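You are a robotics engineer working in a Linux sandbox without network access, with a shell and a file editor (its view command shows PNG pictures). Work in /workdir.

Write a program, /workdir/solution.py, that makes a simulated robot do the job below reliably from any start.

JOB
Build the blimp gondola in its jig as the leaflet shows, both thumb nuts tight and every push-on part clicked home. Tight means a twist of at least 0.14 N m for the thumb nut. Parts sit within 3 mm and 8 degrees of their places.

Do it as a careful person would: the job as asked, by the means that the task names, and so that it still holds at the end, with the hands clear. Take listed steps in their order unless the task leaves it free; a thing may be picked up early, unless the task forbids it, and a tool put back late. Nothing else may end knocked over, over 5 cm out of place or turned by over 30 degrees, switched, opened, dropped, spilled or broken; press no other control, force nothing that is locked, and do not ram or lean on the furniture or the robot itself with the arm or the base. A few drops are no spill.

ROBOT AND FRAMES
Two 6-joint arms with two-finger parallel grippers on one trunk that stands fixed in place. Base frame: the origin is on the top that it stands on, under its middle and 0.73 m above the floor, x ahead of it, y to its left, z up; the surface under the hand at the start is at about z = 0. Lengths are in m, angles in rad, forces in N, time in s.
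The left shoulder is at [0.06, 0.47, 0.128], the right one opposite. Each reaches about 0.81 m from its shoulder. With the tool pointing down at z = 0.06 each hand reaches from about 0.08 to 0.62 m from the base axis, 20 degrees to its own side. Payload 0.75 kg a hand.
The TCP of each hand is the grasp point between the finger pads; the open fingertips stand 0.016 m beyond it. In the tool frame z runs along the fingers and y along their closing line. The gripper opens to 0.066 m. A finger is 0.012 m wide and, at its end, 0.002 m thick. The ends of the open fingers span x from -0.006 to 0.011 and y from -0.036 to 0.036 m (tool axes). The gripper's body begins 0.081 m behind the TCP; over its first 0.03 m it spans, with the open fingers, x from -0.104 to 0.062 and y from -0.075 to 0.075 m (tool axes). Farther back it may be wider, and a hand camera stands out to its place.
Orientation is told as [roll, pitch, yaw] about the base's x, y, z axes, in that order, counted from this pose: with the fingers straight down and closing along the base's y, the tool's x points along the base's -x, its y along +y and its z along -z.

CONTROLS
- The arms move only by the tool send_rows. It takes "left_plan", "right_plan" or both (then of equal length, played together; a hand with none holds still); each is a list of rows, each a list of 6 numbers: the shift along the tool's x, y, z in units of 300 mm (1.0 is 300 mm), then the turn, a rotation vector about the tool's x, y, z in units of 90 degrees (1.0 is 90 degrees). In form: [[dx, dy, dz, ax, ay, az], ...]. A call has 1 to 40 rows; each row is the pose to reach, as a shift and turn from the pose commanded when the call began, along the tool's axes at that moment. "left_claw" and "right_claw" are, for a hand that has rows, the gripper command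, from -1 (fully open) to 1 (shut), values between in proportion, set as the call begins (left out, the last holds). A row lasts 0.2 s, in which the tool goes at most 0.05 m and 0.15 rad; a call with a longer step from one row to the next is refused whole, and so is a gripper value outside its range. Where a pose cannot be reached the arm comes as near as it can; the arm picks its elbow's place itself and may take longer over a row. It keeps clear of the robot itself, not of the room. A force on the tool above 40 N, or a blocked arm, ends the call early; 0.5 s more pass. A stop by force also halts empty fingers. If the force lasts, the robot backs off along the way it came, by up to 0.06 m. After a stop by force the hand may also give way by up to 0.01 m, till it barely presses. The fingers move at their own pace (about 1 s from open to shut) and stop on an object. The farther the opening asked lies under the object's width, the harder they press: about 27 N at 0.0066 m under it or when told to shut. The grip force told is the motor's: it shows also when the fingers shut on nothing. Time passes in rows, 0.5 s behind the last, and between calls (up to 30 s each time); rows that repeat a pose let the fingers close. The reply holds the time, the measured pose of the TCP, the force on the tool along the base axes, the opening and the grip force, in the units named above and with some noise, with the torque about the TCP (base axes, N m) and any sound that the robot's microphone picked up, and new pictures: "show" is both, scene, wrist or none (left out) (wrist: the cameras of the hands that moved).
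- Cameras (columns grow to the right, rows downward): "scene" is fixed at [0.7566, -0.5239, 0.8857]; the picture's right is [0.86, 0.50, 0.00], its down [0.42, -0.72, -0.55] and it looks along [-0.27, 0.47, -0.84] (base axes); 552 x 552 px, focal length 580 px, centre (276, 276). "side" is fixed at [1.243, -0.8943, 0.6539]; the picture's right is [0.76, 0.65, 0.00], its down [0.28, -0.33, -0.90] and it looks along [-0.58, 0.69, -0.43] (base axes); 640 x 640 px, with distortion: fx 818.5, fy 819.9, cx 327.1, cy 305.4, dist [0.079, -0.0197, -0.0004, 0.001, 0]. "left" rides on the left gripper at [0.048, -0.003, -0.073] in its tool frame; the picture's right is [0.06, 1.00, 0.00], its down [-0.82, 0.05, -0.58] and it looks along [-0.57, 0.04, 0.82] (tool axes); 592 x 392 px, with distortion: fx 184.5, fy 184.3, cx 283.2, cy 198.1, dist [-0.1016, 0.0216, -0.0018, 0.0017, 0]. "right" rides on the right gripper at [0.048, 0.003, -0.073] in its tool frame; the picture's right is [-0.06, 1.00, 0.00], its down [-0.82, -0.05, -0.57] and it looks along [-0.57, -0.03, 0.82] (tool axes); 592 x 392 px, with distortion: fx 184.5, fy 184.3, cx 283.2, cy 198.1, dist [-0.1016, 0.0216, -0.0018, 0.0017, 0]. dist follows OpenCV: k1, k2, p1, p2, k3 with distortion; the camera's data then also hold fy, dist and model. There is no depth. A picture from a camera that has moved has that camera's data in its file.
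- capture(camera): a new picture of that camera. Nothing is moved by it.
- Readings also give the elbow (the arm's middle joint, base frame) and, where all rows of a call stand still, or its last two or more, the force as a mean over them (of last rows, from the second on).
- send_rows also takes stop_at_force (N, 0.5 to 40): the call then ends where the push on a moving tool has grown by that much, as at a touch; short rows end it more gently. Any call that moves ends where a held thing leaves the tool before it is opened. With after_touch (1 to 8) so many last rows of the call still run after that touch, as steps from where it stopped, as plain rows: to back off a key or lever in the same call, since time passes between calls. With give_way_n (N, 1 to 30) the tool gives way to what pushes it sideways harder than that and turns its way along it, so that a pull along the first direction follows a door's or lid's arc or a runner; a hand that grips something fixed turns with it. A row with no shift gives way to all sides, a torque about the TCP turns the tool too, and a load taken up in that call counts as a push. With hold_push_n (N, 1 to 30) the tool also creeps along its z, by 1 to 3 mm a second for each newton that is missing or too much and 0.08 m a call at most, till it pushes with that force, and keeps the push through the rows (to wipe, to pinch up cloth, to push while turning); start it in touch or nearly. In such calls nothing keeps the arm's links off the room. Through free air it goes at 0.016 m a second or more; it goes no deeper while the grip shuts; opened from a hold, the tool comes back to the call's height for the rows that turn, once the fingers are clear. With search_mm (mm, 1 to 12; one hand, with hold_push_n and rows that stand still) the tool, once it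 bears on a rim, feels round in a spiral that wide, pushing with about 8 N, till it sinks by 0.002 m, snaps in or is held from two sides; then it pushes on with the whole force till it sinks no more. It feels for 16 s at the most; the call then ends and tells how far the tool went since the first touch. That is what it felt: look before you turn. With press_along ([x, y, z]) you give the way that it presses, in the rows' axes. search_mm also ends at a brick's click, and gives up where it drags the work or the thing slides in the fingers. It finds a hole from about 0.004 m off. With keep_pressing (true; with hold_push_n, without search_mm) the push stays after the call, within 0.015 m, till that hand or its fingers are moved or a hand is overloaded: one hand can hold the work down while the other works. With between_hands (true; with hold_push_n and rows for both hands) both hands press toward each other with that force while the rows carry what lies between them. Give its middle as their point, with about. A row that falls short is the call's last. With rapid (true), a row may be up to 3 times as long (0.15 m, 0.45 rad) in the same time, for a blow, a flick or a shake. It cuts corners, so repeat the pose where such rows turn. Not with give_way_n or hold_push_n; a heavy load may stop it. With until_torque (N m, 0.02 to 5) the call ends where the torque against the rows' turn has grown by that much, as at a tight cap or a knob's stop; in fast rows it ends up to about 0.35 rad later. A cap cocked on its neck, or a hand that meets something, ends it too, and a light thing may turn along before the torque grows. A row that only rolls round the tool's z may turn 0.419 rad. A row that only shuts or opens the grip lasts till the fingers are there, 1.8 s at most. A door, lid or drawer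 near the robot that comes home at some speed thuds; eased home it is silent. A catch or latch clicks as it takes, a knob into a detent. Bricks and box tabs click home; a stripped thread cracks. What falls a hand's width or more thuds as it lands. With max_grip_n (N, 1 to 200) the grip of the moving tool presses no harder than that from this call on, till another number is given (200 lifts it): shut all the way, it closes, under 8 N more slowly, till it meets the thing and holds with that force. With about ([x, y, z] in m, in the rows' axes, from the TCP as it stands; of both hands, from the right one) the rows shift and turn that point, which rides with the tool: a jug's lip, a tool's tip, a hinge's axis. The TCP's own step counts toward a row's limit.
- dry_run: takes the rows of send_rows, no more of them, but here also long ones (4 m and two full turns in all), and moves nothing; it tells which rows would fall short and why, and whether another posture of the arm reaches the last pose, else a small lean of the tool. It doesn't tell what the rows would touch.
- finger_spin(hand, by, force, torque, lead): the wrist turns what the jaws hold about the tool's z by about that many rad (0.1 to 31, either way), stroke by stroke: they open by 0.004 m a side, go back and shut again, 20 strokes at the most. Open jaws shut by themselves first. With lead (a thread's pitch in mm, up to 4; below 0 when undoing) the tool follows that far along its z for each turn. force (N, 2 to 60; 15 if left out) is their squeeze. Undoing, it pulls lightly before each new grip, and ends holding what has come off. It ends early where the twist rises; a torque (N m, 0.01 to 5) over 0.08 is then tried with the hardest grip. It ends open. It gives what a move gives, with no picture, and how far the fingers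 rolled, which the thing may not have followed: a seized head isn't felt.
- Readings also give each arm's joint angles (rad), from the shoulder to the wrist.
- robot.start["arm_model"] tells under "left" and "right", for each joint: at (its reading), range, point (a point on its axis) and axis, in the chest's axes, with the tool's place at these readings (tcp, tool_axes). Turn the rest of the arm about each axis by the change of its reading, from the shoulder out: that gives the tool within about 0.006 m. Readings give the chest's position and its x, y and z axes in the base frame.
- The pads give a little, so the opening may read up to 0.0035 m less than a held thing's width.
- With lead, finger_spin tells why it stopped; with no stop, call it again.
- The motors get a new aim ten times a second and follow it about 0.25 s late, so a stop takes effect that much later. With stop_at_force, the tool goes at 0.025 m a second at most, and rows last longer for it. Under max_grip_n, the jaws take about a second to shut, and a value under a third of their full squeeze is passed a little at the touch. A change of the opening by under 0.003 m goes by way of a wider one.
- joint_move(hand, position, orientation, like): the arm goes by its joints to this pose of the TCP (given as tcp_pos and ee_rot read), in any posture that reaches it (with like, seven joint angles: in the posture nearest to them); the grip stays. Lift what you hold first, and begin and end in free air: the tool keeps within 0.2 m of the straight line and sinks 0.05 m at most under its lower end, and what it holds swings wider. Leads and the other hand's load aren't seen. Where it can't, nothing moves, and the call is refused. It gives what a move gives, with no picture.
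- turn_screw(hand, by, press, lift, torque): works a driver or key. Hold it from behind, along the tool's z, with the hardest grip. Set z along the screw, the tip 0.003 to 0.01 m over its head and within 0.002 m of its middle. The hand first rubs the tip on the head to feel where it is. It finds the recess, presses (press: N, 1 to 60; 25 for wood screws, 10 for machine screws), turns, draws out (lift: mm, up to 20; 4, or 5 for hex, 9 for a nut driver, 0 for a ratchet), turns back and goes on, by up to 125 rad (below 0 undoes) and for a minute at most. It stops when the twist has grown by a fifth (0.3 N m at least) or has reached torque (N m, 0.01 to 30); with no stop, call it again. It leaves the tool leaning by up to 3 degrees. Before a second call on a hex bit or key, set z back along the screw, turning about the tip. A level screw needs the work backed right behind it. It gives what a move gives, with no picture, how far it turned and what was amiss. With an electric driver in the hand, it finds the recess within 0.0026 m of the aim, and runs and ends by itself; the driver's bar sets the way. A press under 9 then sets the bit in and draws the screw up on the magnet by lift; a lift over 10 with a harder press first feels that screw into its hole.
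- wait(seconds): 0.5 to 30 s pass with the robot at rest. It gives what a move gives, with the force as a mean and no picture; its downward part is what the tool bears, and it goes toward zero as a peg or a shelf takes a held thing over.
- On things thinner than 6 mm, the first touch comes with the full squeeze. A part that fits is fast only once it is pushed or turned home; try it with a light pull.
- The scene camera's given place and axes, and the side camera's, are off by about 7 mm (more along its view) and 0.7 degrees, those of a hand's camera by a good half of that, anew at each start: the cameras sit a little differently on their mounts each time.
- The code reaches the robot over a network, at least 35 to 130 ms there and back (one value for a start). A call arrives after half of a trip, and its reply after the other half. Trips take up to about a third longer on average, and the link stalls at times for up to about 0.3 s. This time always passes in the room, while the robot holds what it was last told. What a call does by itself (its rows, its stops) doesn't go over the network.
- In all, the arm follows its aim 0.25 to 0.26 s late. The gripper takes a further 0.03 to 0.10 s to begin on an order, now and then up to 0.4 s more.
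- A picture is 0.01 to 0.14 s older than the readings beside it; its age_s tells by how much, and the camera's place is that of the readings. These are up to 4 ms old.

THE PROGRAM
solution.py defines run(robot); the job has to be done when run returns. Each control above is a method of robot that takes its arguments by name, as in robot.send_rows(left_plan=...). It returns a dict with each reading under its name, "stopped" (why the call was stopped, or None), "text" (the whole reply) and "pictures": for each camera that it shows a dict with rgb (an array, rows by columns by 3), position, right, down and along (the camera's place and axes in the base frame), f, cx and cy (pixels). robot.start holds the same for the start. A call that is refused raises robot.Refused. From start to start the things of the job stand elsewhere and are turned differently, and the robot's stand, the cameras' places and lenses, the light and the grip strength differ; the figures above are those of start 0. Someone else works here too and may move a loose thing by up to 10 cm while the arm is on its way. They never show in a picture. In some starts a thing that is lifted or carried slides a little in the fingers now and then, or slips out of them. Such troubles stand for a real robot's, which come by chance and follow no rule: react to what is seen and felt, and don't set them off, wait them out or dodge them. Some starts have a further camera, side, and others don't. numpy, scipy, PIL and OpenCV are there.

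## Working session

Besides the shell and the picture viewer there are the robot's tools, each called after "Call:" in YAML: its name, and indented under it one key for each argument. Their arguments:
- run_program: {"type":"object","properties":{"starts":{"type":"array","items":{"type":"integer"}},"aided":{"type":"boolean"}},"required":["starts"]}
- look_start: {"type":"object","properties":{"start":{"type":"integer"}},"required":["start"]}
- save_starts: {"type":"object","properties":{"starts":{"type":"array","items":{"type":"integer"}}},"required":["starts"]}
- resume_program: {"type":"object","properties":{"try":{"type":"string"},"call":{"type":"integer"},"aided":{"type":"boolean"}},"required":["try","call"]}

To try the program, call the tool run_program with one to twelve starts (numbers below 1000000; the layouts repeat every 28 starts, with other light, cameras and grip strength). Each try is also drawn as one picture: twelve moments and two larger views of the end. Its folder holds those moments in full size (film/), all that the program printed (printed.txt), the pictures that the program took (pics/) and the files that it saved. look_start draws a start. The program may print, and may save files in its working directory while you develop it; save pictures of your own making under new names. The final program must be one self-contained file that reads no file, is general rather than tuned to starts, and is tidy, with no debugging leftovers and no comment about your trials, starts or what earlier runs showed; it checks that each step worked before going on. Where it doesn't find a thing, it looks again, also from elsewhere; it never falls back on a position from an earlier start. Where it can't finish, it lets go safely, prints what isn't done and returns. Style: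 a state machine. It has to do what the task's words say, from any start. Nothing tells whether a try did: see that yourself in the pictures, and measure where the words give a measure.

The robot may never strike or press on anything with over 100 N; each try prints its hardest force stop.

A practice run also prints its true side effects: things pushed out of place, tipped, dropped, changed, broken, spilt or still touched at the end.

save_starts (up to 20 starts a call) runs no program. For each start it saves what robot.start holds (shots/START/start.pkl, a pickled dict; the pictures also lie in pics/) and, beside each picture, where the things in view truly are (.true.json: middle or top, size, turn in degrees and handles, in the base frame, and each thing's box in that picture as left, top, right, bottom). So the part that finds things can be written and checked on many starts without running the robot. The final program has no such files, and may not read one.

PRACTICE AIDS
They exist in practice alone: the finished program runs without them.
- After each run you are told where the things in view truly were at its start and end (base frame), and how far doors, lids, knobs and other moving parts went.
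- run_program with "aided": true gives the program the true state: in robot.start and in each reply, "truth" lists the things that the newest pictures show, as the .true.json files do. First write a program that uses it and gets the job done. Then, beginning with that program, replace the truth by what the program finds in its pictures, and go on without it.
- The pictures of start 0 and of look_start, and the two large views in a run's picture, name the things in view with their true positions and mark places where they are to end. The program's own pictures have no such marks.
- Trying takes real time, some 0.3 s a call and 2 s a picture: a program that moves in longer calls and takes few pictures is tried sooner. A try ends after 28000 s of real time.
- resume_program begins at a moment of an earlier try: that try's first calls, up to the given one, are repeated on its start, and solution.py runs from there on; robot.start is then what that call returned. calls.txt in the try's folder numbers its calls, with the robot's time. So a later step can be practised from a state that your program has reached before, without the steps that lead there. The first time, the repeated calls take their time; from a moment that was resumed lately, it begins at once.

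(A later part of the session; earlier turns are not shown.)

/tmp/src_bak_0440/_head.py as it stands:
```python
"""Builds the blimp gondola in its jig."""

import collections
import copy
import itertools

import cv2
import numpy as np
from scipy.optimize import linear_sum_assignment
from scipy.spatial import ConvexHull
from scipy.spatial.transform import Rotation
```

```bash
cd /workdir; cat src/_head.py src/a_geometry.py src/b_solids.py src/c_shapes.py src/h_space.py
```

```text
"""Builds the blimp gondola in its jig."""

import collections
import contextlib
import copy
import itertools

import cv2
import numpy as np
from scipy.optimize import linear_sum_assignment
from scipy.spatial import ConvexHull
from scipy.spatial.transform import Rotation
MM = 0.001
UP = np.array([0.0, 0.0, 1.0])
TOOL_DOWN = np.diag([-1.0, 1.0, -1.0])


def unit(v):
    v = np.asarray(v, float)
    return v / np.maximum(np.linalg.norm(v, axis=-1, keepdims=True), 1e-12)


def wrap(angle):
    return (angle + np.pi) % (2 * np.pi) - np.pi


def turn(vector):
    """Rotation matrix of a rotation vector."""
    return cv2.Rodrigues(np.asarray(vector, float))[0]


def turn_of(matrix):
    """Rotation vector of a rotation matrix."""
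    return Rotation.from_matrix(matrix[:3, :3]).as_rotvec()


def rot_x(a):
    c, s = np.cos(a), np.sin(a)
    return np.array([[1, 0, 0], [0, c, -s], [0, s, c]])


def rot_y(a):
    c, s = np.cos(a), np.sin(a)
    return np.array([[c, 0, s], [0, 1, 0], [-s, 0, c]])


def rot_z(a):
    c, s = np.cos(a), np.sin(a)
    return np.array([[c, -s, 0], [s, c, 0], [0, 0, 1]])


def frame(rotation=None, position=(0, 0, 0)):
    pose = np.eye(4)
    if rotation is not None:
        pose[:3, :3] = rotation
    pose[:3, 3] = position
    return pose


def flat(x, y, yaw=0.0, z=0.0):
    """Pose of something that stands upright."""
    return frame(rot_z(yaw), (x, y, z))


def inverse(pose):
    return frame(pose[:3, :3].T, -pose[:3, :3].T @ pose[:3, 3])


def apply(pose, points):
    return np.asarray(points, float) @ pose[:3, :3].T + pose[:3, 3]


def shifted(pose, shift):
    return frame(pose[:3, :3], pose[:3, 3] + shift)


def raised(pose, height):
    return shifted(pose, UP * height)


def nudged(pose, twist):
    """The pose turned about its own origin and shifted; twist is (turn, shift) in base axes."""
    return frame(turn(twist[:3]) @ pose[:3, :3], pose[:3, 3] + twist[3:])


def twist_between(a, b):
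    return np.r_[turn_of(b[:3, :3] @ a[:3, :3].T), b[:3, 3] - a[:3, 3]]


def yaw_of(pose):
    return np.arctan2(pose[1, 0], pose[0, 0])


def tilt_of(pose):
    return np.arccos(np.clip(pose[2, 2], -1, 1))
class Solid:
    """A convex body of one colour, given by its corners in mm, less any convex cuts."""

    def __init__(self, corners, colour=None, cuts=()):
        corners = np.asarray(corners, float) * MM
        hull = ConvexHull(corners)
        _, first, face = np.unique(np.round(hull.equations * [1e3, 1e3, 1e3, 1e5]) + 0.0, axis=0,
                                   return_index=True, return_inverse=True)
        face = face.ravel()
        self.normals, self.offsets = hull.equations[first, :3], hull.equations[first, 3]
        self.corners = corners[hull.vertices]
        self.colour, self.cuts = colour, list(cuts)
        self.centre = (corners.min(0) + corners.max(0)) / 2
        self.radius = np.linalg.norm(corners - self.centre, axis=1).max()
        rows = []
        for i, others in enumerate(hull.neighbors):
            for k, j in enumerate(others):
                if j > i and face[i] != face[j]:
                    a, b = corners[np.delete(hull.simplices[i], k)]
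                    count = max(1, round(np.linalg.norm(b - a) / 0.002))
                    for share in (np.arange(count) + 0.5) / count:
                        rows.append(np.r_[a + (b - a) * share, unit(b - a),
                                          self.normals[face[i]], self.normals[face[j]]])
        self.edges = np.array(rows)

    def span(self, origin, rays, shrink):
        """Where each ray enters and leaves the uncut body, and through which faces."""
        slope = rays @ self.normals.T
        slope[np.abs(slope) < 1e-9] = 1e-9
        reach = -(self.normals @ origin + self.offsets + shrink) / slope
        near, far = np.where(slope < 0, reach, -np.inf), np.where(slope > 0, reach, np.inf)
        i, j, rows = near.argmax(1), far.argmin(1), np.arange(len(rays))
        return near[rows, i], far[rows, j], i, j

    def hit(self, origin, rays):
        """Distance and surface normal at which each ray meets the body."""
        near, far, face, _ = self.span(origin, rays, 3e-5)
        normal = self.normals[face]
        for cut in self.cuts:
            start, end, _, face = cut.span(origin, rays, -3e-5)
            inside = (start <= near) & (near < end)
            near = np.where(inside, end, near)
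            normal[inside] = -cut.normals[face[inside]]
        return np.where((near < far) & (near > 0), near, np.inf), normal


def box(xs, ys, zs, colour=None, cuts=()):
    return Solid(list(itertools.product(xs, ys, zs)), colour, cuts)


def lathe(profile, colour=None, at=(0, 0), cuts=()):
    """A round body about a vertical axis from (radius, height) pairs."""
    sides = 24 if max(r for r, _ in profile) < 15 else 48
    angles = np.arange(sides) * 2 * np.pi / sides
    grow = 2 / (1 + np.cos(np.pi / sides))
    return Solid([(at[0] + r * grow * np.cos(a), at[1] + r * grow * np.sin(a), z)
                  for r, z in profile for a in angles], colour, cuts)


def rod(radius, zs, colour=None, at=(0, 0), cuts=()):
    return lathe([(radius, z) for z in zs], colour, at, cuts)


class Shape:
    """Solids that make up one thing, with points along all their edges."""

    def __init__(self, *solids):
        self.solids = solids
        bodies = [(body, body is not solid) for solid in solids for body in [solid] + solid.cuts]
        edges = np.vstack([body.edges for body, _ in bodies])
        self.points, self.tangents, self.side_a, self.side_b = np.hsplit(edges, 4)
        self.hollow = np.concatenate([np.full(len(body.edges), cut) for body, cut in bodies])
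        self.sharp = (self.side_a * self.side_b).sum(1) < 0.8
        corners = np.vstack([solid.corners for solid in solids])
        self.low, self.high = corners.min(0), corners.max(0)
        self.centre = (self.low + self.high) / 2
        self.radius = np.linalg.norm(corners - self.centre, axis=1).max()

    def gap(self, points):
        """How far points lie beside the thing, seen from above."""
        return np.min([np.linalg.norm(np.maximum(np.maximum(solid.corners.min(0) - points, points - solid.corners.max(0)), 0)[..., :2], axis=-1)
                       for solid in self.solids], 0)

    def outline(self, eye):
        """Indices of the edge points that may show as an edge from this place."""
        sight = eye - self.points
        a, b = (self.side_a * sight).sum(1) > 0, (self.side_b * sight).sum(1) > 0
        return np.flatnonzero(np.where(self.hollow, self.sharp, (a != b) | (self.sharp & a)))
COLOURS = {
    "mat": (85, 120, 92), "unknown": (90, 90, 90), "paper": (135, 135, 138), "wood": (175, 145, 108),
    "white": (205, 205, 212), "black": (48, 48, 56), "steel": (135, 135, 138), "orange": (225, 115, 40),
    "yellow": (225, 200, 45), "brass": (120, 100, 30), "purple": (95, 55, 165), "board": (28, 105, 62),
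    "green": (32, 130, 72), "red": (170, 42, 42), "pink": (215, 95, 170), "blue": (35, 90, 190),
    "grey": (115, 120, 140),
}
SIDES = (-1, 1)


def pod(colour):
    return Shape(rod(12, (0, 14), colour), rod(9, (14, 31), colour), rod(7.5, (31, 31.5), "steel"),
                 rod(2, (31.5, 41), "steel"))


def propeller(colour):
    rim = [(6 * np.sin(a), 14.5 + 9 * np.cos(a), skin) for a in np.arange(16) * np.pi / 8 for skin in (-0.5, 0.5)]
    blade = rim @ rot_y(0.35).T + [0, 0, 5]
    return Shape(lathe([(7, 0), (7, 15), (6.3, 18), (4.4, 20.5), (1.5, 22)], colour),
                 *[Solid(blade * [s, s, 1], colour) for s in SIDES])


def fin(root):
    return Solid([(x, y, root + z) for x, z in ((-15, 0), (15, 0), (-33, 52), (-14, 52)) for y in (-3, 3)], "red")


def finger(side):
    """A finger in the tool's axes, with its tip's inner face at y = 0."""
    def slab(*levels):
        return Solid([(x, side * y, z) for z, xs, ys in levels for x in xs for y in ys], "unknown")

    return Shape(slab((16.5, (-3, 7.7), (-0.3, 2)), (-28, (-19, 21), (3.5, 22))),
                 slab((-24, (-18, 22), (3.3, 19)), (-32, (-24, 29), (4, 25)), (-44, (-29, 30), (5, 28)),
                      (-66, (-21, 24), (7, 28))))


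STAND = box((-28, 28), (-25, 25), (0, 18), "wood")
SHAPES = {
    "jig": Shape(
        box((-120, 120), (-50, 50), (0, 8), "wood"), box((24, 56), (-115, 115), (0, 8), "wood"),
        Solid([(x, y, z) for x, y in ((104, -22), (104, 22), (118, 0)) for z in (8, 8.2)], "orange"),
        *[box((29, 51), (s * 89, s * 111), (8, 30), "wood") for s in SIDES],
        *[box(xs, (s * 29, s * 37), (8, 18), "wood") for s in SIDES for xs in ((-89, -59), (59, 89))],
        *[box(xs, (s * 20, s * 29), (8, 18), "wood") for s in SIDES for xs in ((-89, -81), (81, 89))],
        *[rod(4, (8, 9.5), "steel", (e * 108, s * 40)) for s in SIDES for e in SIDES]),
    "hull": Shape(
        box((-80, 80), (-28, 28), (0, 30), "white", [
            box((-55.5, 7.5), (-17.5, 17.5), (20, 30)), box((33.6, 46.4), (-28, 28), (22, 30)),
            *[rod(7.3, (16, 30), at=(66, s * 13)) for s in SIDES]]),
        box((-116, -80), (-12, 12), (0, 24), "white", [box((-111.8, -87), (-3.5, 3.5), (10, 24))]),
        box((80, 106), (-15, 15), (0, 18), "orange"), box((90, 98), (-4, 4), (18, 26), "black"),
        *[rod(2.5, (30, 57), "steel", (x, 0)) for x in (-66, 18)]),
    "battery": Shape(box((-30.4, 30.4), (-16.4, 16.4), (0, 20), "purple"), box((-13.5, 13.5), (-14, 14), (20, 20.1), "white")),
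    "slug": Shape(lathe([(6, 0), (7, 1), (7, 29), (6, 30)], "brass")),
    "spacer": Shape(rod(7, (0, 16), "black", cuts=[rod(3.2, (0, 16))])),
    "nut": Shape(rod(11, (0, 12), "yellow", cuts=[rod(3, (0, 12))])),
    "board": Shape(
        box((-54, 54), (-25, 25), (0, 2), "board", [rod(3.5, (0, 2), at=(s * 42, 0)) for s in SIDES]),
        *[box((-26, 26), (s * 20, s * 25), (2, 9), "black") for s in SIDES],
        box((12, 16), (-8, 8), (2, 10), "blue"), box((-16, -12), (-8, 8), (2, 10), "pink"),
        box((-52, -44), (14, 23), (2, 5), "white"), box((44, 52), (-23, -14), (2, 5), "steel"),
        *[box((e * x, e * (x + 2.5)), (s * 16, s * 20), (2, 2.6), "black")
          for x in (30.75, 35.75) for s in SIDES for e in SIDES]),
    "boom": Shape(
        box((-6, 6), (-88, 88), (0, 12), "black"),
        *[box((-9, 9), (s * 29, s * 34), (0, 14), "black") for s in SIDES],
        box((-12, 12), (88, 112), (0, 12), "red"), box((-12, 12), (-112, -88), (0, 12), "green"),
        *[rod(4, (12, 22), "steel", (0, s * 100)) for s in SIDES]),
    "duct": Shape(rod(29, (0, 27), "white", cuts=[rod(27, (0, 27))]),
                  rod(13, (0, 8), "white", cuts=[rod(9.4, (0, 8))])),
    "red pod": pod("red"), "green pod": pod("green"),
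    "orange propeller": propeller("orange"), "black propeller": propeller("black"),
    "gyro": Shape(box((-8, 8), (-13, 13), (0, 22), "pink")),
    "radio": Shape(box((-8, 8), (-13, 13), (0, 22), "blue")),
    "camera": Shape(box((-10, 10), (-12, 12), (0, 26), "grey"),
                    Solid([(x, 7 * np.cos(a), 17 + 7 * np.sin(a)) for x in (10, 16)
                           for a in np.arange(24) * np.pi / 12], "black")),
    "fin": Shape(fin(0)), "stand": Shape(STAND), "fin in stand": Shape(STAND, fin(18)),
    "leaflet": Shape(Solid([(x - back, y, z) for x, z in ((0, 0), (-132, 272)) for y in (-212, 212) for back in (0, 3)], "paper")),
}
FINGERS = [finger(side) for side in SIDES]
MAP_ORIGIN, MAP_SIZE = np.array([-0.02, -0.62]), (1280, 880)
MARGINS = (1.5, 4, 7, 11, 16)
LINK_GAPS = (0.006, 0.014, 0.024)
# Balls that fill the links: 0 for the upper arm or 1 for the forearm, then x, y, z and radius.
LINK_BALLS = np.array([(link, x, side * y, z, radius) for side in SIDES for link, x, y, z, radius in
                       [(0, 0, 10, z, 15) for z in range(100, 281, 20)] + [(0, x, 20, 300, 22) for x in (0, 25, 50)]
                       + [(1, 0, np.interp(z, (50, 120), (28, 12)), z, np.interp(z, (50, 120), (22, 15))) for z in range(0, 200, 20)]
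                       + [(1, 0, 15, z, 25) for z in range(210, 301, 22)]]) * [1, MM, MM, MM, MM]
HEADROOM = np.array([0.001, 0.003, 0.006])


def hand_points(opening):
    """Points on the hand in the tool's axes, and for each a grade of how much room it needs."""
    rows = []
    for z, back, front, inner, outer in ((16, -3, 8, 0, 2), (9, -5, 10, 0.6, 4), (1, -8, 12, 1.2, 8), (-8, -11, 15, 2, 12),
                                         (-18, -15, 19, 3, 17), (-30, -22, 26, 4, 23), (-44, -29, 30, 5, 27)):
        rows += [(x, side * (opening / MM / 2 + y), z, int(z < 0)) for side in SIDES for y in (inner, outer)
                 for x in np.linspace(back, front, 3 if z > 0 else 4)]
    rows += [(x, y, z, 2) for x, z in ((-22, -60), (0, -60), (22, -60)) for y in range(-80, 81, 16)]
    rows += [(x, y, z, 2) for x, z in ((40, -72), (62, -72), (62, -95)) for y in (-10, 0, 10)]
    rows += [(x, y, z, 2) for x, z in ((-50, -85), (-80, -82), (-107, -88), (-112, -130)) for y in (-24, -8, 8, 24)]
    rows += [(x, y, z, 2) for x in (-35, 35) for y in (-45, 0, 45) for z in (-100, -140, -190)]
    rows = np.array(rows)
    return rows[:, :3] * MM, rows[:, 3].astype(int)


def arm_points(hand, joints):
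    """The middles of the balls that fill upper arm and forearm, for many postures at once."""
    link, x, y, z, _ = LINK_BALLS.T
    swing, upper = joints[:, :1], joints[:, 1:2]
    angle = upper + link * joints[:, 2:3]
    out = np.cos(angle) * x + np.sin(angle) * z + link * (np.cos(upper) * UPPER_ARM[0] + np.sin(upper) * UPPER_ARM[2])
    up = np.cos(angle) * z - np.sin(angle) * x + link * (np.cos(upper) * UPPER_ARM[2] - np.sin(upper) * UPPER_ARM[0])
    return SHOULDERS[hand] + np.dstack([np.cos(swing) * out - np.sin(swing) * y, np.sin(swing) * out + np.cos(swing) * y, up])


def map_cells(points):
    return np.round((points[..., :2] - MAP_ORIGIN) / MM).astype(np.int32)


class Space:
    """The height in mm of everything on the table, widened by several margins."""

    def __init__(self, bodies, leaflet, clutter, widest=0.0):
        heights, self.to_sheet = clutter.copy(), inverse(leaflet @ frame(rot_y(-0.452)))
        for back in range(0, 260, 4):
            corners = [(-x * MM, y, 0) for x in (back - 4, back + 4) for y in (-0.217, 0.217)]
            self.draw(heights, apply(leaflet, corners), min(2.07 * back + 8, 280, 620 - 2.3 * back))
        wall = np.clip(widest + 0.075, 0.615, 0.655)
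        for near, far, top in ((wall, 1.0, 900), (-0.51, -1.0, 260)):
            self.draw(heights, np.array(list(itertools.product((0.2, 1.0), (near, far)))), top)
        for shape, pose in bodies:
            for solid in shape.solids:
                corners = apply(pose, solid.corners)
                self.draw(heights, corners, corners[:, 2].max() / MM, [apply(pose, cut.corners) for cut in solid.cuts])
        self.heights, layers, done = heights, [], 0
        for margin in MARGINS:
            heights = grown(heights, int(margin) - done)
            layers.append(heights)
            done = int(margin)
        self.layers = np.array(layers)

    @staticmethod
    def draw(heights, corners, top, cuts=()):
        cells = np.clip(map_cells(corners), 0, np.array(MAP_SIZE[::-1]) - 1)
        x, y, width, height = cv2.boundingRect(cells)
        patch = np.zeros((height, width), np.int16)
        cv2.fillConvexPoly(patch, cv2.convexHull(cells - [x, y]).astype(np.int32), round(top))
        for cut in cuts:
            cv2.fillConvexPoly(patch, cv2.convexHull(map_cells(cut) - [x, y]).astype(np.int32), round(cut[:, 2].min() / MM))
        np.maximum(heights[y:y + height, x:x + width], patch, out=heights[y:y + height, x:x + width])

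    def room(self, points, grades):
        """For each set of points 0 if it touches something, up to 3 if it has room to spare."""
        cells = np.clip(map_cells(points), 0, np.array(MAP_SIZE[::-1]) - 1)
        lowest = (points[..., 2] - HEADROOM[grades]) / MM
        return sum((lowest > self.layers[grades + spare, cells[..., 1], cells[..., 0]]).all(-1) for spare in range(3))

    def room_for(self, hand, joints, tools, points, grades):
        """The same for an arm in many postures, with these points riding on its tool."""
        arm = apply(self.to_sheet, arm_points(hand, joints))
        gap = (np.linalg.norm(arm - np.clip(arm, [0, -0.212, 0], [0, 0.212, 0.302]), axis=2) - LINK_BALLS[:, 4]).min(1)
        riding = np.einsum("nij,pj->npi", tools[:, :3, :3], points) + tools[:, None, :3, 3]
        return np.minimum(self.room(riding, grades), np.digitize(gap, LINK_GAPS))
```

```bash
cd /workdir; cat src/g_world.py src/k_stock.py
```

```text
OFFSETS, FLEX, BASE, WANDER, MOUNT = slice(0, 6), slice(6, 9), slice(9, 15), slice(15, 21), slice(21, 27)
ARM_DOUBT = np.r_[0.012, 0.015, 0.015, 0.035, 0.035, 0.04, 0.01, 0.015, 0.03, [0.004] * 3, 0.005, 0.005, 0.003,
                  [0.0015] * 3, [0.0004] * 3, [0.005] * 3, [0.003] * 3]
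SCENE_DOUBT = np.r_[[0.012] * 3, [0.01] * 3]
MODEL_DOUBT = np.r_[[0.001] * 3, [0.00012] * 3]


def base_shift(hand, errors):
    return nudged(frame(None, SHOULDERS[hand]), errors[BASE]) @ frame(None, -SHOULDERS[hand])


def corrected(hand, joints, read, errors):
    """Where a tool truly is that reads like this."""
    elbow, wrist, tool = links(hand, joints)
    out = np.array([np.cos(joints[0]), np.sin(joints[0]), 0])
    levers = np.array([wrist - SHOULDERS[hand], wrist - elbow, tool[:3, 3] - wrist]) @ out
    bent = joints + errors[OFFSETS]
    bent[[1, 2, 4]] += errors[FLEX] * levers
    return nudged(base_shift(hand, errors) @ forward(hand, bent) @ inverse(tool) @ read, errors[WANDER])


def carried(offset):
    """Turns a twist about one point into the same motion about a point this far from it."""
    matrix = np.eye(6)
    matrix[3:, :3] = np.cross(offset, np.eye(3))
    return matrix


def settle(view, edges, rows, places, rates, camera, pivot, doubt, twist):
    """Lets a guessed twist of one thing settle on the edges near by: its merit, the twist, and what the edges tell."""
    prior = np.linalg.inv(doubt)
    for reach in (3.0, 2.0):
        start = twist
        pixels = view.project(camera, places + np.cross(start[:3], places - pivot) + start[3:])
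        offsets, quality = find_edges(view, edges, pixels, reach, rows)
        for scale in (reach / 2, 0.7):
            weights = quality / (1 + ((offsets - rates @ (twist - start)) / scale) ** 2) ** 2
            weighted = rates.T * weights * min(1.0, 60 / len(rows))
            twist = np.linalg.solve(prior + weighted @ rates, weighted @ (offsets + rates @ start))
    return weights.mean() - 0.004 * twist @ prior @ twist, twist, weighted @ rates


class Thing:
    """A thing on the table, in the gondola or in a hand; in a hand its pose counts from the tool."""

    def __init__(self, kind, pose=None):
        self.kind, self.shape = kind, SHAPES[kind]
        self.pose, self.hand = pose, None


class World:
    """A Kalman filter over the errors of arms and cameras and the poses of all things, fed by edges in pictures."""

    def __init__(self, start):
        self.reading = start
        self.errors = {"left": np.zeros(27), "right": np.zeros(27), "scene": np.zeros(6)}
        self.slots = {"left": slice(0, 27), "right": slice(27, 54), "scene": slice(54, 60)}
        self.covariance = np.diag(np.r_[ARM_DOUBT, ARM_DOUBT, SCENE_DOUBT] ** 2)
        self.things, self.leaflet = [], None

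    def note(self, reply):
        """Takes in new readings; the small error that no model explains is forgotten as an arm moves on."""
        for hand in HANDS:
            kept = np.exp(-np.linalg.norm(joints_in(reply, hand) - joints_in(self.reading, hand)))
            rows = np.arange(len(self.covariance))[self.slots[hand]][WANDER]
            self.errors[hand][WANDER] *= kept
            self.covariance[rows] *= kept
            self.covariance[:, rows] *= kept
            self.covariance[rows, rows] += (1 - kept ** 2) * ARM_DOUBT[WANDER] ** 2
        self.reading = reply

    def put(self, thing, pose, doubt, hand=None, link=np.zeros((6, 0))):
        """Gives a thing a new pose; the link tells how it moves with the other entries of the filter."""
        if thing not in self.slots:
            self.slots[thing] = slice(len(self.covariance), len(self.covariance) + 6)
            self.covariance = np.pad(self.covariance, (0, 6))
        if thing not in self.things:
            self.things.append(thing)
        slot, link = self.slots[thing], np.pad(link, ((0, 0), (0, len(self.covariance) - link.shape[1])))
        shared = link @ self.covariance
        self.covariance[slot], self.covariance[:, slot] = shared, shared.T
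        self.covariance[slot, slot] = shared @ link.T + doubt
        thing.pose, thing.hand = pose, hand

    def put_on(self, thing, pose, doubt, base):
        link = np.zeros((6, len(self.covariance)))
        link[:, self.slots[base]] = carried(pose[:3, 3] - base.pose[:3, 3])
        self.put(thing, pose, doubt, link=link)

    def forget(self, thing):
        slot = self.slots.pop(thing)
        self.things.remove(thing)
        self.covariance = np.delete(np.delete(self.covariance, slot, 0), slot, 1)
        self.slots = {key: rows if rows.start < slot.start else slice(rows.start - 6, rows.stop - 6)
                      for key, rows in self.slots.items()}

    def at(self, reading):
        """The world as it is known now, with the arms as they stood at an earlier reading."""
        earlier = copy.copy(self)
        earlier.reading = reading
        return earlier

    def spot(self, thing, pose, source, view):
        """Puts a thing on the table where a camera saw it, so that it shares that camera's error."""
        camera, of_camera = self.sensitivity(source, lambda change: self.camera(source, view, change))
        sight, turns = pose[:3, 3] - camera[:3, 3], period(thing.kind) > 0
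        level = np.diag([0.0, 0, turns, 1, 1, 1])
        level[3:, 5] -= sight / sight[2]
        self.put(thing, pose, flat_doubt(0.003, 0.06 * turns), link=level @ carried(sight) @ of_camera)

    def loosen(self, things, doubt):
        """Allows for these things having moved as one, about the origin of the first."""
        link = np.zeros((len(self.covariance), 6))
        for thing in things:
            link[self.slots[thing]] = carried(thing.pose[:3, 3] - things[0].pose[:3, 3])
        self.covariance += link @ doubt @ link.T

    def belief(self):
        return copy.deepcopy(self.errors), self.covariance.copy(), [thing.pose for thing in self.things]

    def believe(self, belief):
        self.errors, self.covariance = copy.deepcopy(belief[0]), belief[1].copy()
        for thing, pose in zip(self.things, belief[2]):
            thing.pose = pose

    def tool(self, hand, change=0.0):
        return corrected(hand, joints_in(self.reading, hand), tool_in(self.reading, hand), self.errors[hand] + change)

    def camera(self, source, view, change=0.0):
        errors = self.errors[source] + change
        if source == "scene":
            return nudged(view.told, errors)
        return self.tool(source, change) @ nudged(inverse(tool_in(self.reading, source)) @ view.told, errors[MOUNT])

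    def where(self, thing):
        return thing.pose if thing.hand is None else self.tool(thing.hand) @ thing.pose

    def joints_for(self, hand, poses):
        """The joint readings at which the tool truly has these poses."""
        return solve(hand, inverse(base_shift(hand, self.errors[hand])) @ poses) - self.errors[hand][OFFSETS]

    def screens(self, source):
        """What else hides things from a camera: the leaflet and a hand's own fingers."""
        bodies = [] if self.leaflet is None else [(SHAPES["leaflet"], self.leaflet)]
        if source in HANDS:
            tool, half = self.tool(source), self.reading[source + "_grip_width"] / 2
            bodies += [(shape, tool @ frame(None, (0, side * half, 0))) for shape, side in zip(FINGERS, SIDES)]
        return bodies

    def bodies(self, source, without=None):
        return [(thing.shape, self.where(thing)) for thing in self.things if thing is not without] + self.screens(source)

    def sensitivity(self, source, pose_at):
        """How a pose turns and shifts with each entry of the filter."""
        matrix, steps = np.zeros((6, len(self.covariance))), np.eye(len(self.errors[source])) * 1e-5
        pose = pose_at(0.0)
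        matrix[:, self.slots[source]] = np.transpose([twist_between(pose, pose_at(step)) for step in steps]) / 1e-5
        return pose, matrix

    def relations(self, source, view):
        """For each thing, how it seems to move before the camera with each entry of the filter."""
        camera, of_camera = self.sensitivity(source, lambda change: self.camera(source, view, change))
        matrices = []
        for thing in self.things:
            origin = self.where(thing)[:3, 3]
            matrix = -carried(origin - camera[:3, 3]) @ of_camera
            if thing.hand is None:
                matrix[:, self.slots[thing]] += np.eye(6)
            else:
                tool, of_tool = self.sensitivity(thing.hand, lambda change: self.tool(thing.hand, change))
                matrix += carried(origin - tool[:3, 3]) @ of_tool
                matrix[:, self.slots[thing]] += np.kron(np.eye(2), tool[:3, :3])
            matrices.append(matrix)
        return matrices

    def advance(self, change):
        for source in self.errors:
            self.errors[source] += change[self.slots[source]]
        for thing in self.things:
            thing.pose = nudged(thing.pose, change[self.slots[thing]])

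    def edges(self, source, view):
        """The expected edges, their places, and how far each moves across itself with a twist of its thing."""
        camera, bodies = self.camera(source, view), self.bodies(source)
        edges = Edges(view, camera, bodies, range(len(self.things)), spacing=3.0 if source == "scene" else 4.0)
        poses = np.array([pose for _, pose in bodies])
        points = edges.places(poses)
        across = np.einsum("nij,nj->ni", view.slopes(camera, points)[1], edges.across)
        return edges, points, np.c_[np.cross(points - poses[edges.body, :3, 3], across), across]

    def align(self, source, view, relations):
        """Searches widely for each thing whose place in the picture is unsure, the largest first."""
        camera, (edges, points, rates) = self.camera(source, view), self.edges(source, view)
        change, covariance = np.zeros(len(self.covariance)), self.covariance
        counts = np.bincount(edges.body[edges.clear], minlength=len(self.things))
        for index in np.argsort(-counts)[:np.count_nonzero(counts >= 8)]:
            rows, relation = np.flatnonzero(edges.body == index), relations[index]
            rows = rows[::1 + len(rows) // 400]
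            doubt, pose = relation @ covariance @ relation.T, self.where(self.things[index])
            if np.einsum("ni,ij,nj->", rates[rows], doubt, rates[rows]) > 0.5 * len(rows):
                moved, clear = nudged(pose, relation @ change), edges.clear[rows]
                places, pivot = apply(moved @ inverse(pose), points[rows]), moved[:3, 3]
                guesses = [np.zeros(6)] + [best_twist(view, edges, rows[clear], places[clear], camera, pivot, wide * doubt, 500)[0]
                                           for wide in (1.0, 4.0)]
                score, twist, information = max((settle(view, edges, rows, places, rates[rows], camera, pivot, doubt, guess)
                                                 for guess in guesses), key=lambda fit: fit[0])
                if score > 0.15:
                    gain = covariance @ relation.T @ np.linalg.inv(np.eye(6) + information @ doubt)
                    change = change + gain @ (information + np.linalg.inv(doubt)) @ twist
                    covariance = covariance - gain @ information @ relation @ covariance
        return change

    def observe(self, source, view, suspects=()):
        """Takes in a picture; where a group of suspects fits it badly, tries whether it has moved further than expected."""
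        def merit(scores, things):
            return np.mean([scores[thing] for thing in things if thing in scores] or [0.0])

        before = self.belief()
        scores = self.correct(source, view)
        for things, doubt in suspects:
            if merit(scores, things) < 0.33 and any(thing in scores for thing in things):
                plain = self.belief()
                self.believe(before)
                self.loosen(things, doubt)
                loose, other = self.belief(), self.correct(source, view)
                if merit(other, things) > 1.2 * merit(scores, things) + 0.08:
                    trace("moved more", things[0].kind, merit(scores, things), merit(other, things))
                    before, scores = loose, other
                else:
                    self.believe(plain)
        return scores

    def correct(self, source, view):
        """Corrects everything by one picture and tells how well each thing in it agrees with its expected edges."""
        relations = self.relations(source, view)
        total = self.align(source, view, relations)
        self.advance(total)
        unity, scores = np.eye(len(total)), {}
        for reach in (3.0, 2.0):
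            edges, _, rates = self.edges(source, view)
            if not len(edges):
                return {}
            offsets, quality = find_edges(view, edges, edges.pixels, reach)
            groups = {index: np.flatnonzero(edges.body == index) for index in np.unique(edges.body)}
            step = np.zeros(len(total))
            for scale in (reach / 2, reach / 3, 0.6):
                information, pull, scores = np.zeros_like(unity), np.zeros(len(total)), {}
                for index, rows in groups.items():
                    thing, relation, clear = self.things[index], relations[index], edges.clear[rows]
                    weights = quality[rows] / (1 + ((offsets[rows] - rates[rows] @ (relation @ step)) / scale) ** 2) ** 2
                    if clear.sum() >= 8:
                        scores[thing] = weights[clear].mean()
                    if scores.get(thing, weights.mean() * 2) > 0.15:
                        weighted = rates[rows].T * weights / 0.5 ** 2
                        soften = np.linalg.inv(np.eye(6) + weighted @ rates[rows] * MODEL_DOUBT ** 2)
                        information += relation.T @ (soften @ weighted @ rates[rows]) @ relation
                        pull += relation.T @ (soften @ weighted @ offsets[rows])
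                system = unity + self.covariance @ information
                step = np.linalg.solve(system, self.covariance @ pull - total)
            self.advance(step)
            total += step
        covariance = np.linalg.solve(system, self.covariance)
        self.covariance = (covariance + covariance.T) / 2
        return scores
Shot = collections.namedtuple("Shot", "source picture reading")
GRID_CELL = 0.004
LOOKALIKES = ("spacer", "black propeller")


def sights(world, shots):
    """For each shot the world at that time, the view, and the camera's pose as it is known now."""
    for shot in shots:
        earlier, view = world.at(shot.reading), View(shot.picture)
        yield earlier, shot.source, view, earlier.camera(shot.source, view)


def ratings(world, shots, things):
    """How well each of these things fits the pictures that show it best; None where none shows it."""
    votes = [[] for _ in things]
    for earlier, source, view, camera in sights(world, shots):
        known = grown(covered(view, camera, earlier.bodies(source)), 1)
        for thing, tally in zip(things, votes):
            middle = apply(thing.pose, thing.shape.centre)
            scale = view.focal[0] / np.linalg.norm(middle - camera[:3, 3])
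            if scale > 380 and view.inside(view.project(camera, middle), 8):
                body, others = (thing.shape, thing.pose), in_line(camera, thing.shape, thing.pose, earlier.bodies(source, thing))
                edges = Edges(view, camera, [body] + others, [0], spacing=3)
                rows = np.flatnonzero(edges.clear)
                if len(rows) >= 8:
                    shifts = np.array(list(itertools.product((-1, 0, 1), repeat=2)))[:, None]
                    outline = agreement(view, edges, edges.pixels[rows] + shifts, 0.6, rows).mean(1).max()
                    score = (outline + colour_fit(view, camera, body, others)) / 2 - 0.6 * crowding(view, camera, body, known)
                    tally.append((len(rows), score))
    best = [np.array(sorted(tally, reverse=True)[:4]) for tally in votes]
    return [np.average(tally[:, 1], weights=tally[:, 0]) if len(tally) else None for tally in best]


def missing(world, kit):
    return list((collections.Counter(kit) - collections.Counter(thing.kind for thing in world.things)).elements())


def assign(world, kit, offers, scores, least):
    """Gives each missing kind one of the places offered, so that all together fit best."""
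    kinds, places = missing(world, kit), []
    table = np.zeros((len(kinds), len(offers)))
    chosen = {}
    for offer, score in sorted(zip(offers, scores), key=lambda pair: -(pair[1] or 0)):
        spot = offer.pose[:2, 3]
        if (score or 0) > least and all(thing.shape.gap((inverse(thing.pose) @ offer.pose)[:3, 3]) > 0.003 for thing in world.things):
            near = [k for k, place in enumerate(places) if np.linalg.norm(place - spot) < 0.018]
            places += [] if near else [spot]
            column = near[0] if near else len(places) - 1
            for row in np.flatnonzero([kind == offer.kind for kind in kinds]):
                table[row, column] = table[row, column] or score
                chosen.setdefault((row, column), offer)
    for cell in zip(*linear_sum_assignment(table ** 2, maximize=True)):
        if cell in chosen:
            thing = chosen[cell]
            world.put(thing, thing.pose, flat_doubt(0.002, 0.05 * (period(thing.kind) > 0)))


def take_stock(world, shots, kit, suspects=(), least=0.3):
    """Looks in the pictures for what is missing from the kit, and for better places for doubtful things."""
    doubtful = [thing for thing, rating in zip(suspects, ratings(world, shots, suspects))
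                if (rating or 0) < 0.62 or thing.kind in LOOKALIKES]
    for thing in doubtful:
        world.forget(thing)
    for large in (True, False):
        kinds = [kind for kind in missing(world, kit) if (SHAPES[kind].radius > 0.04) == large]
        offers = [thing for thing in doubtful if thing.kind in kinds]
        for earlier, source, view, camera in sights(world, shots if kinds else ()):
            bodies = earlier.bodies(source)
            known = grown(covered(view, camera, bodies), 1)
            for kind in sorted(set(kinds)):
                for guess in candidates(view, camera, kind, known, kinds.count(kind) + 2):
                    if sum(np.linalg.norm(offer.pose[:2, 3] - guess[:2, 3]) < 0.012 for offer in offers if offer.kind == kind) < 4:
                        score, pose = match(view, camera, kind, guess, bodies, known)
                        offers += [Thing(kind, pose)] if score > 0.35 else []
        if offers:
            assign(world, kit, offers, ratings(world, shots, offers), least)


def chart(world, shots):
    """Maps of the mat, and of the likely height of whatever else takes up the table."""
    bare = blocked = False
    for earlier, source, view, camera in sights(world, shots):
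        places, pixels, seen = on_grid(view, camera, 0.0, GRID_CELL)
        hidden = sample(grown(covered(view, camera, earlier.bodies(source)), 3), pixels) > 0
        other = sample(foreign(off_mat(view, camera)), pixels)
        bare, blocked = bare | (seen & ~hidden & (other < 0.3)), blocked | (seen & ~hidden & (other > 0.6))
    for thing in world.things:
        bare |= thing.shape.gap(apply(inverse(thing.pose), places)) < 0.01
    bare |= (cv2.morphologyEx(np.uint8(bare), cv2.MORPH_CLOSE, np.ones((7, 7))) > 0) & ~blocked
    clutter = cv2.morphologyEx(np.uint8(blocked & ~bare), cv2.MORPH_OPEN, np.ones((3, 3)))
    heights = np.minimum(cv2.distanceTransform(clutter, cv2.DIST_L2, 3) * 3 * GRID_CELL, 0.06) / MM
    x, y = (places[0, 0, :2] - MAP_ORIGIN) / MM
    return [cv2.warpAffine(grid, np.array([[GRID_CELL / MM, 0, x], [0, GRID_CELL / MM, y]]), MAP_SIZE[::-1]).astype(kind)
            for grid, kind in ((np.uint8(bare), bool), (heights, np.int16))]
```

```bash
cd /workdir; cat dev/lk.py dev/sv.py dev/mk.py dev/tail.py dev/lg.sh dev/prof.py dev/harness.py; ls dev runs | head -150; df -h /workdir
```

```text
from sv import *
import core,harness,glob,sys,json
harness.G.update(vars(core))
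def looks(run): return sorted(glob.glob(glob.glob(f'/workdir/runs/{run}*')[0]+'/looks/*.pkl')) if not run[-1].isdigit() or True else None
def R(n,s): return f'/workdir/runs/{n:03d}_start{s}'
def look(n,s,call,obs=True):
    W,src,pic=harness.load(glob.glob(R(n,s)+f'/looks/{call:04d}_*')[0]);v=View(pic);sc=W.observe(src,v) if obs else None
    return W,src,v,sc
def crop(W,src,v,at,w=50,k=4,raw=False):
    cam=W.camera(src,v);p=v.project(cam,np.asarray(at)[None])[0];b=W.bodies(src)
    return draw(v,cam,b,[] if raw else range(len(W.things)),k,(*p,w))
def th(W,kind,i=0): return [t for t in W.things if t.kind==kind][i]
def mid(W,t): return apply(W.where(t),t.shape.centre)
def ck(n,s,call=None):
    fs=sorted(glob.glob(R(n,s)+'/ck/*.pkl'));return harness.load(fs[-1] if call is None else R(n,s)+f'/ck/{call:04d}.pkl')[0]
def why(W,space,kind,pose,spacing,top=6):
    out=[]
    for h in HANDS:
        for g in grasps_of(kind):
            for e in equivalents(spacing):
                T=pose@e@g.tool;q=W.joints_for(h,T);q2=W.joints_for(h,raised(T,HOVER))
                if within_limits(q) and within_limits(q2):
                    P,G=hand_points(g.opening);X=apply(T,P);c=np.clip(map_cells(X),0,np.array(MAP_SIZE[::-1])-1)
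                    m=(X[:,2]-HEADROOM[G])/MM-space.layers[G,c[:,1],c[:,0]];i=m.argmin()
                    out.append((m[i],h,g.hold[:4],round(np.degrees(g.lean)),round(np.degrees(yaw_of(e))),P[i]*1e3 if i<len(P) else 'arm',X[i]*1e3,q))
    print(len(out),'reachable',sum(o[0]>0 for o in out),'free')
    for o in sorted(out,key=lambda o:-o[0])[:top]: print(round(o[0],1),*o[1:])
from core import *
import pickle
np.set_printoptions(precision=2,suppress=True,linewidth=200)
def draw(view,cam,bodies,wanted=None,k=2,box=None,spacing=3):
    e=Edges(view,cam,bodies,range(len(bodies)) if wanted is None else wanted,spacing)
    im=view.rgb.astype(np.uint8);o=np.zeros(2)
    if box is not None:
        x,y,w=[int(v) for v in box];im=cv2.copyMakeBorder(im,400,400,400,400,0)[y-w+400:y+w+400,x-w+400:x+w+400];o=np.array([x-w,y-w])
    im=cv2.resize(im,None,fx=k,fy=k,interpolation=cv2.INTER_CUBIC)
    for p,c in zip(e.pixels,e.clear):
        cv2.circle(im,tuple(int(v) for v in np.round(((p-o+.5)*k-.5)*8)),8,(255,0,255) if c else (0,255,255),-1,cv2.LINE_AA,3)
    return im
def save(fn,T,cols):
    T=list(T)
    while len(T)%cols: T.append(T[0]*0)
    cv2.imwrite(fn,np.vstack([np.hstack(T[i:i+cols]) for i in range(0,len(T),cols)])[...,::-1])
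def rows6(view,cam,X,across,pivot):
    px,sl=view.slopes(cam,X);a=np.einsum('nij,nj->ni',sl,across);return px,np.c_[np.cross(X-pivot,a),a]
rng=np.random.default_rng(0)
def coarse(view,cam,bodies,wanted,sig):
    sig=np.array(sig,float);piv=cam[:3,3]+cam[:3,2]*0.085
    for blur,n in((4,1500),(2.5,500),(1.5,300)):
        e=Edges(view,cam,bodies,wanted,5,1.5);r=np.flatnonzero(e.clear)
        if len(r)<10: return cam
        X=e.places([b[1] for b in bodies])[r];px,sl=view.slopes(cam,X);piv=cam[:3,3]+cam[:3,2]*0.085
        J=np.concatenate([np.cross((X-piv)[:,:,None],sl,axis=1),sl],1)
        m=np.zeros(6);C=np.diag(sig**2)
        for it in range(3):
            x=rng.multivariate_normal(m,C,n//(1+it));x[0]=m
            s=agreement(view,e,px-np.einsum('kj,nji->kni',x,J),blur,r).mean(1)
            el=x[np.argsort(-s)[:15]];m=el[:6].mean(0);C=np.cov(el.T)*1.2+np.diag((sig*.1)**2)
        cam=frame(None,piv+m[3:])@frame(turn(m[:3]))@frame(None,-piv)@cam;sig=sig*.4
    return cam
def fine(view,cam,bodies,wanted,reaches=(4,2.5,2)):
    for reach in reaches:
        e=Edges(view,cam,bodies,wanted);X=e.places([b[1] for b in bodies])
        px,G=rows6(view,cam,X,e.across,cam[:3,3]);off,q=find_edges(view,e,px,reach);x=np.zeros(6);G=-G
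        for sc in(reach/2,reach/3,.6,.5):
            r=off-G@x;w=q/(1+(r/sc)**2)**2
            H=(G.T*w)@G+np.diag([1/.05**2]*3+[1/.005**2]*3);x=np.linalg.solve(H,(G.T*w)@off)
        cam=nudged(cam,x)
    return cam,w.sum()/len(w),len(w),np.sqrt(np.diag(np.linalg.inv(H)))
def survey():
    L=pickle.load(open('/workdir/runs/006_start2/log.pkl','rb'))
    return [dict(i=i,tag=tag,h=list(r['pictures'])[0],pic=list(r['pictures'].values())[0],r={k:v for k,v in r.items() if k!='pictures'}) for i,(tag,cmd,r) in enumerate(L) if r['pictures']]
def findobj(views,shape,pose,others,sig=(.008,.008,3.),spin=True):
    """grid search of one upright object in several calibrated views"""
    best=[]
    for yaw in (yaw_of(pose)+np.arange(0,2*np.pi,np.pi/18) if spin else [yaw_of(pose)]):
        P=flat(*pose[:2,3],yaw,pose[2,3]);g=np.arange(-sig[0],sig[0]+1e-4,.0012);D=np.array([(a,b,0) for a in g for b in g]);s=0
        for v,cam in views:
            e=Edges(v,cam,[(shape,P)]+others,[0]);r=np.flatnonzero(e.clear)
            if len(r)<5: continue
            px,sl=v.slopes(cam,e.places([P])[r]);s=s+agreement(v,e,px+np.einsum('kj,nji->kni',D,sl),1.2,r).mean(1)
        best.append((s.max()/len(views),shifted(P,D[s.argmax()])))
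    return max(best,key=lambda t:t[0])
def toolpose(r,h): return frame(Rotation.from_euler('xyz',r[h+'_ee_rot']).as_matrix()@TOOL_DOWN,r[h+'_tcp_pos'])
def fingers(d,cam,v,off=(0,0,0)):
    h=d['h']
    if h=='scene': return []
    T=cam@inverse(v.told)@toolpose(d['r'],h);w=d['r'][h+'_grip_width']/2
    return [(F,T@frame(None,np.array([0,s*w,0])+off)) for F,s in zip(FINGERS,SIDES)]
# mk.py [start:try:call[:until]]... [until=NAME] [extra.py]
import sys,build
build.make();a=sys.argv[1:]
ex=open(a.pop()).read() if a and a[-1].endswith('.py') else ''
until=next((x[6:] for x in a if x.startswith('until=')),None)
res={int(p[0]):(int(p[1]),int(p[2]),p[3] if len(p)>3 else until) for p in (x.split(':') for x in a if ':' in x)}
open('/workdir/solution.py','w').write(build.text()+"\n\nimport sys;sys.path.insert(0,'/workdir/dev')\nimport harness\nfrom harness import note\n"+f"UNTIL={until!r};RESUME={res!r}\n"+open('/workdir/dev/tail.py').read()+ex+"\nrun=harness.wrap(globals(),main)\n")
import os,re
trace=note
START=int(re.search(r'start(\d+)',os.getcwd()).group(1))
def main(robot):
    until=UNTIL
    if robot.start['time_s']>0:
        n,call,until=RESUME[START]
        job,name=harness.load('/workdir/runs/%03d_start%d/ck/%04d.pkl'%(n,START,call),robot);harness.N[0]=call
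        fresh=Job(robot)
        for k,v in vars(fresh).items(): vars(job).setdefault(k,v)
        for h in HANDS:
            for k,v in vars(fresh.arms[h]).items(): vars(job.arms[h]).setdefault(k,v)
        state=getattr(job,name);job.world.note(robot.start)
        job.steps=STEPS[len(STEPS)-len(job.steps):]
    else: job=Job(robot);state=job.survey
    if 'SETUP' in globals(): state=SETUP(job) or state
    while state is not None:
        harness.dump((job,state.__name__),'ck/%04d.pkl'%harness.N[0]) if not os.path.exists('ck/%04d.pkl'%harness.N[0]) else None
        if state.__name__=='choose' and job.steps and job.steps[0].name==until: break
        note('>',state.__name__);state=job.advance(state) if hasattr(job,'advance') else state()
#!/bin/bash
# lg.sh run  : terse log
awk '!/send_rows|look |joint_move|capture/ || /heard|STOP|leant|search/' /workdir/runs/$1*/log.txt | grep -v "] > " | sed 's/; the commanded pose is now the measured one//g' | cut -c1-${2:-170}
import re,sys,glob,collections
rows=collections.defaultdict(list)
for f in sorted(sum((glob.glob(f'/workdir/runs/{a}*/log.txt') for a in sys.argv[2:]),[])):
    s=f.split('start')[1].split('/')[0];cur=None
    for l in open(f):
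        m=re.search(r"=== plan (.*?) (\d+\.\d) (\w+) \((.*?)\) (-?\d+) .*(True|False)",l)
        if m:
            cur=[f"{s} {m.group(3)[0]}{m.group(5)} z{m.group(4).split(', ')[2]}:"] if m.group(6)=='True' else None
            if cur: rows[m.group(1).split()[-1]].append(cur)
        if cur is None: continue
        if 'heard: snap' in l: cur.append('SNAP')
        if 'SETBACK' in l: cur.append('SETBACK')
        m=re.search(r"\] (near|entering|press|search|down|pressed \d+|seen|released) \[(.*?)\]",l)
        if m:
            v=[float(x) for x in m.group(2).split()];k=m.group(1)
            cur.append('|' if k=='near' else f"{k.replace('pressed ','')[:3]}={v[2]:.1f}"+(f"({v[0]:.1f},{v[1]:.1f})" if k in('entering','seen') else ''))
for k,v in rows.items():
    if re.search(sys.argv[1],k):
        print('##',k)
        for r in v: print(' '.join(r)[:330])
"""dev only: logs calls and looks"""
import pickle,time,copyreg,sys,os,io,resource,traceback,numpy as np,cv2
np.set_printoptions(precision=2,suppress=True,linewidth=200)
G={};N=[0];T=[0.]
def note(*a):
    with open('log.txt','a') as f: print(f'[{N[0]} {T[0]:.0f}s]',*a,file=f)
class P(pickle.Pickler):
    def persistent_id(s,o):
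        if type(o).__name__=='Shape': return ('shape',next(k for k,v in G['SHAPES'].items() if v is o))
        if type(o).__name__=='Rob': return ('robot',)
        if isinstance(o,type) and G.get(o.__name__) is o and o.__name__!='Rotation': return ('cls',o.__name__)
        if isinstance(o,np.ndarray) and o.ndim==3 and o.dtype==np.uint8 and o.shape[2]==3: return ('png',cv2.imencode('.png',o)[1].tobytes())
        if isinstance(o,np.ndarray) and o.size>5e5:
            import zlib;return ('z',zlib.compress(o.tobytes(),1),str(o.dtype),o.shape)
class U(pickle.Unpickler):
    robot=None
    def persistent_load(s,p):
        if p[0]=='shape': return G['SHAPES'][p[1]]
        if p[0]=='robot': return s.robot
        if p[0]=='cls': return G[p[1]]
        if p[0]=='z':
            import zlib;return np.frombuffer(zlib.decompress(p[1]),p[2]).reshape(p[3]).copy()
        return cv2.imdecode(np.frombuffer(p[1],np.uint8),1)
def dump(o,fn):
    os.makedirs(os.path.dirname(fn) or '.',exist_ok=True)
    with open(fn,'wb') as f: P(f).dump(o)
def load(fn,robot=None):
    u=U(open(fn,'rb'));u.robot=robot;return u.load()
STD=('time_s','chest','left_','right_','left j','right j')
class Rob:
    def __init__(s,r): s.r=r;s.start=r.start;s.Refused=r.Refused
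    def __getattr__(s,k):
        f=getattr(s.r,k)
        def g(**a):
            r=f(**a);N[0]+=1;T[0]=r.get('time_s',T[0])
            h=a.get('hand') or ('left' if 'left_plan' in a else 'right' if 'right_plan' in a else None)
            ex=[l for l in r['text'].split('\n') if l.strip() and not l.startswith(STD) and 'picture' not in l[:30]]
            o={x:(len(v) if x.endswith('plan') else round(v,3) if isinstance(v,float) else v) for x,v in a.items() if x not in('position','orientation','like','press_along','hand')}
            note('   ',k,' '.join(f'{x}={v}' for x,v in o.items()),*([np.array(r[h+'_tcp_pos'])*1e3,'F',r.get(h+'_mean force',r[h+'_wrist_force']),'w',round(r[h+'_grip_width']*1e3,1),r[h+'_grasp_force']] if h else []),*(['STOP',r['stopped']] if r.get('stopped') else []),*ex)
            return r
        return g
def wrap(g,main=None):
    G.update(g);W=g['World'];ob=W.observe
    def observe(s,source,view,suspects=()):
        rd=s.reading;s.reading={k:v for k,v in rd.items() if k!='pictures'}
        pic=dict(rgb=view.rgb.astype(np.uint8),f=view.focal[0],fy=view.focal[1],cx=view.middle[0]+.5,cy=view.middle[1]+.5,dist=view.dist,right=view.told[:3,0],down=view.told[:3,1],along=view.told[:3,2],position=view.told[:3,3])
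        dump((s,source,pic),f'looks/{N[0]:04d}_{source}.pkl');s.reading=rd
        c0=s.camera(source,view);sc=ob(s,source,view,suspects);c=s.camera(source,view);j=g['twist_between'](c0,c)
        near=sorted(sc,key=lambda t:np.linalg.norm(s.where(t)[:3,3]-c[:3,3]))
        note('  look',source,'jump %.2fdeg %.1fmm'%(np.degrees(np.linalg.norm(j[:3])),np.linalg.norm(j[3:])*1e3),' '.join(f'{t.kind[:7]}:{sc[t]:.2f}' for t in near[:9]))
        return sc
    W.observe=observe;run=main or g['run']
    def wrapped(robot):
        try: run(Rob(robot))
        except Exception: note(traceback.format_exc());print(traceback.format_exc()[-1500:])
        print('calls',N[0],'t',T[0],'cpu',round(time.process_time()),'MB',round(resource.getrusage(0).ru_maxrss/1e3))
    return wrapped
dev:
__pycache__
ba.bak
ba.pkl
ba.py
boot1.py
boot2.py
build.py
core.py
crops.py
ffit.pkl
ffit.py
fr.py
geo.py
harness.py
kfit.py
kfit2.py
kin_left.pkl
kin_right.pkl
lay.pkl
leafposes.pkl
lg.sh
lib0.py
lk.py
mk.py
mklay.py
mont.py
o1.txt
o2.txt
ov.py
pl.py
planleaf.py
plansurvey.py
plansurvey2.py
prof.py
survey.pkl
survey2.pkl
sv.py
t.py
t1.py
t2.py
t3.py
t4.py
t5.py
t6.py
t7.py
t8.py
t9.py
tail.py
tl.py
tmap.py
tp.py
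truecam.py
ts.py
tw.py
v
x.py
x_elbow.py

runs:
003_start2
004_start0
005_start0
006_start2
007_start2
007_start3
007_start4
008_start2
008_start3
009_start3
010_start0
010_start1
010_start2
010_start21
010_start5
010_start7
011_start0
011_start5
012_start11
013_start11
014_start0
014_start5
015_start0
016_start0
017_start0
017_start5
018_start0
019_start0
019_start21
019_start9
020_start9
021_start0
022_start21
023_start0
024_start28
024_start29
024_start30
024_start31
024_start32
024_start33
024_start35
024_start37
024_start46
024_start49
Filesystem      Size  Used Avail Use% Mounted on
/dev/vda        252G  5.9G   76G   8% /
```

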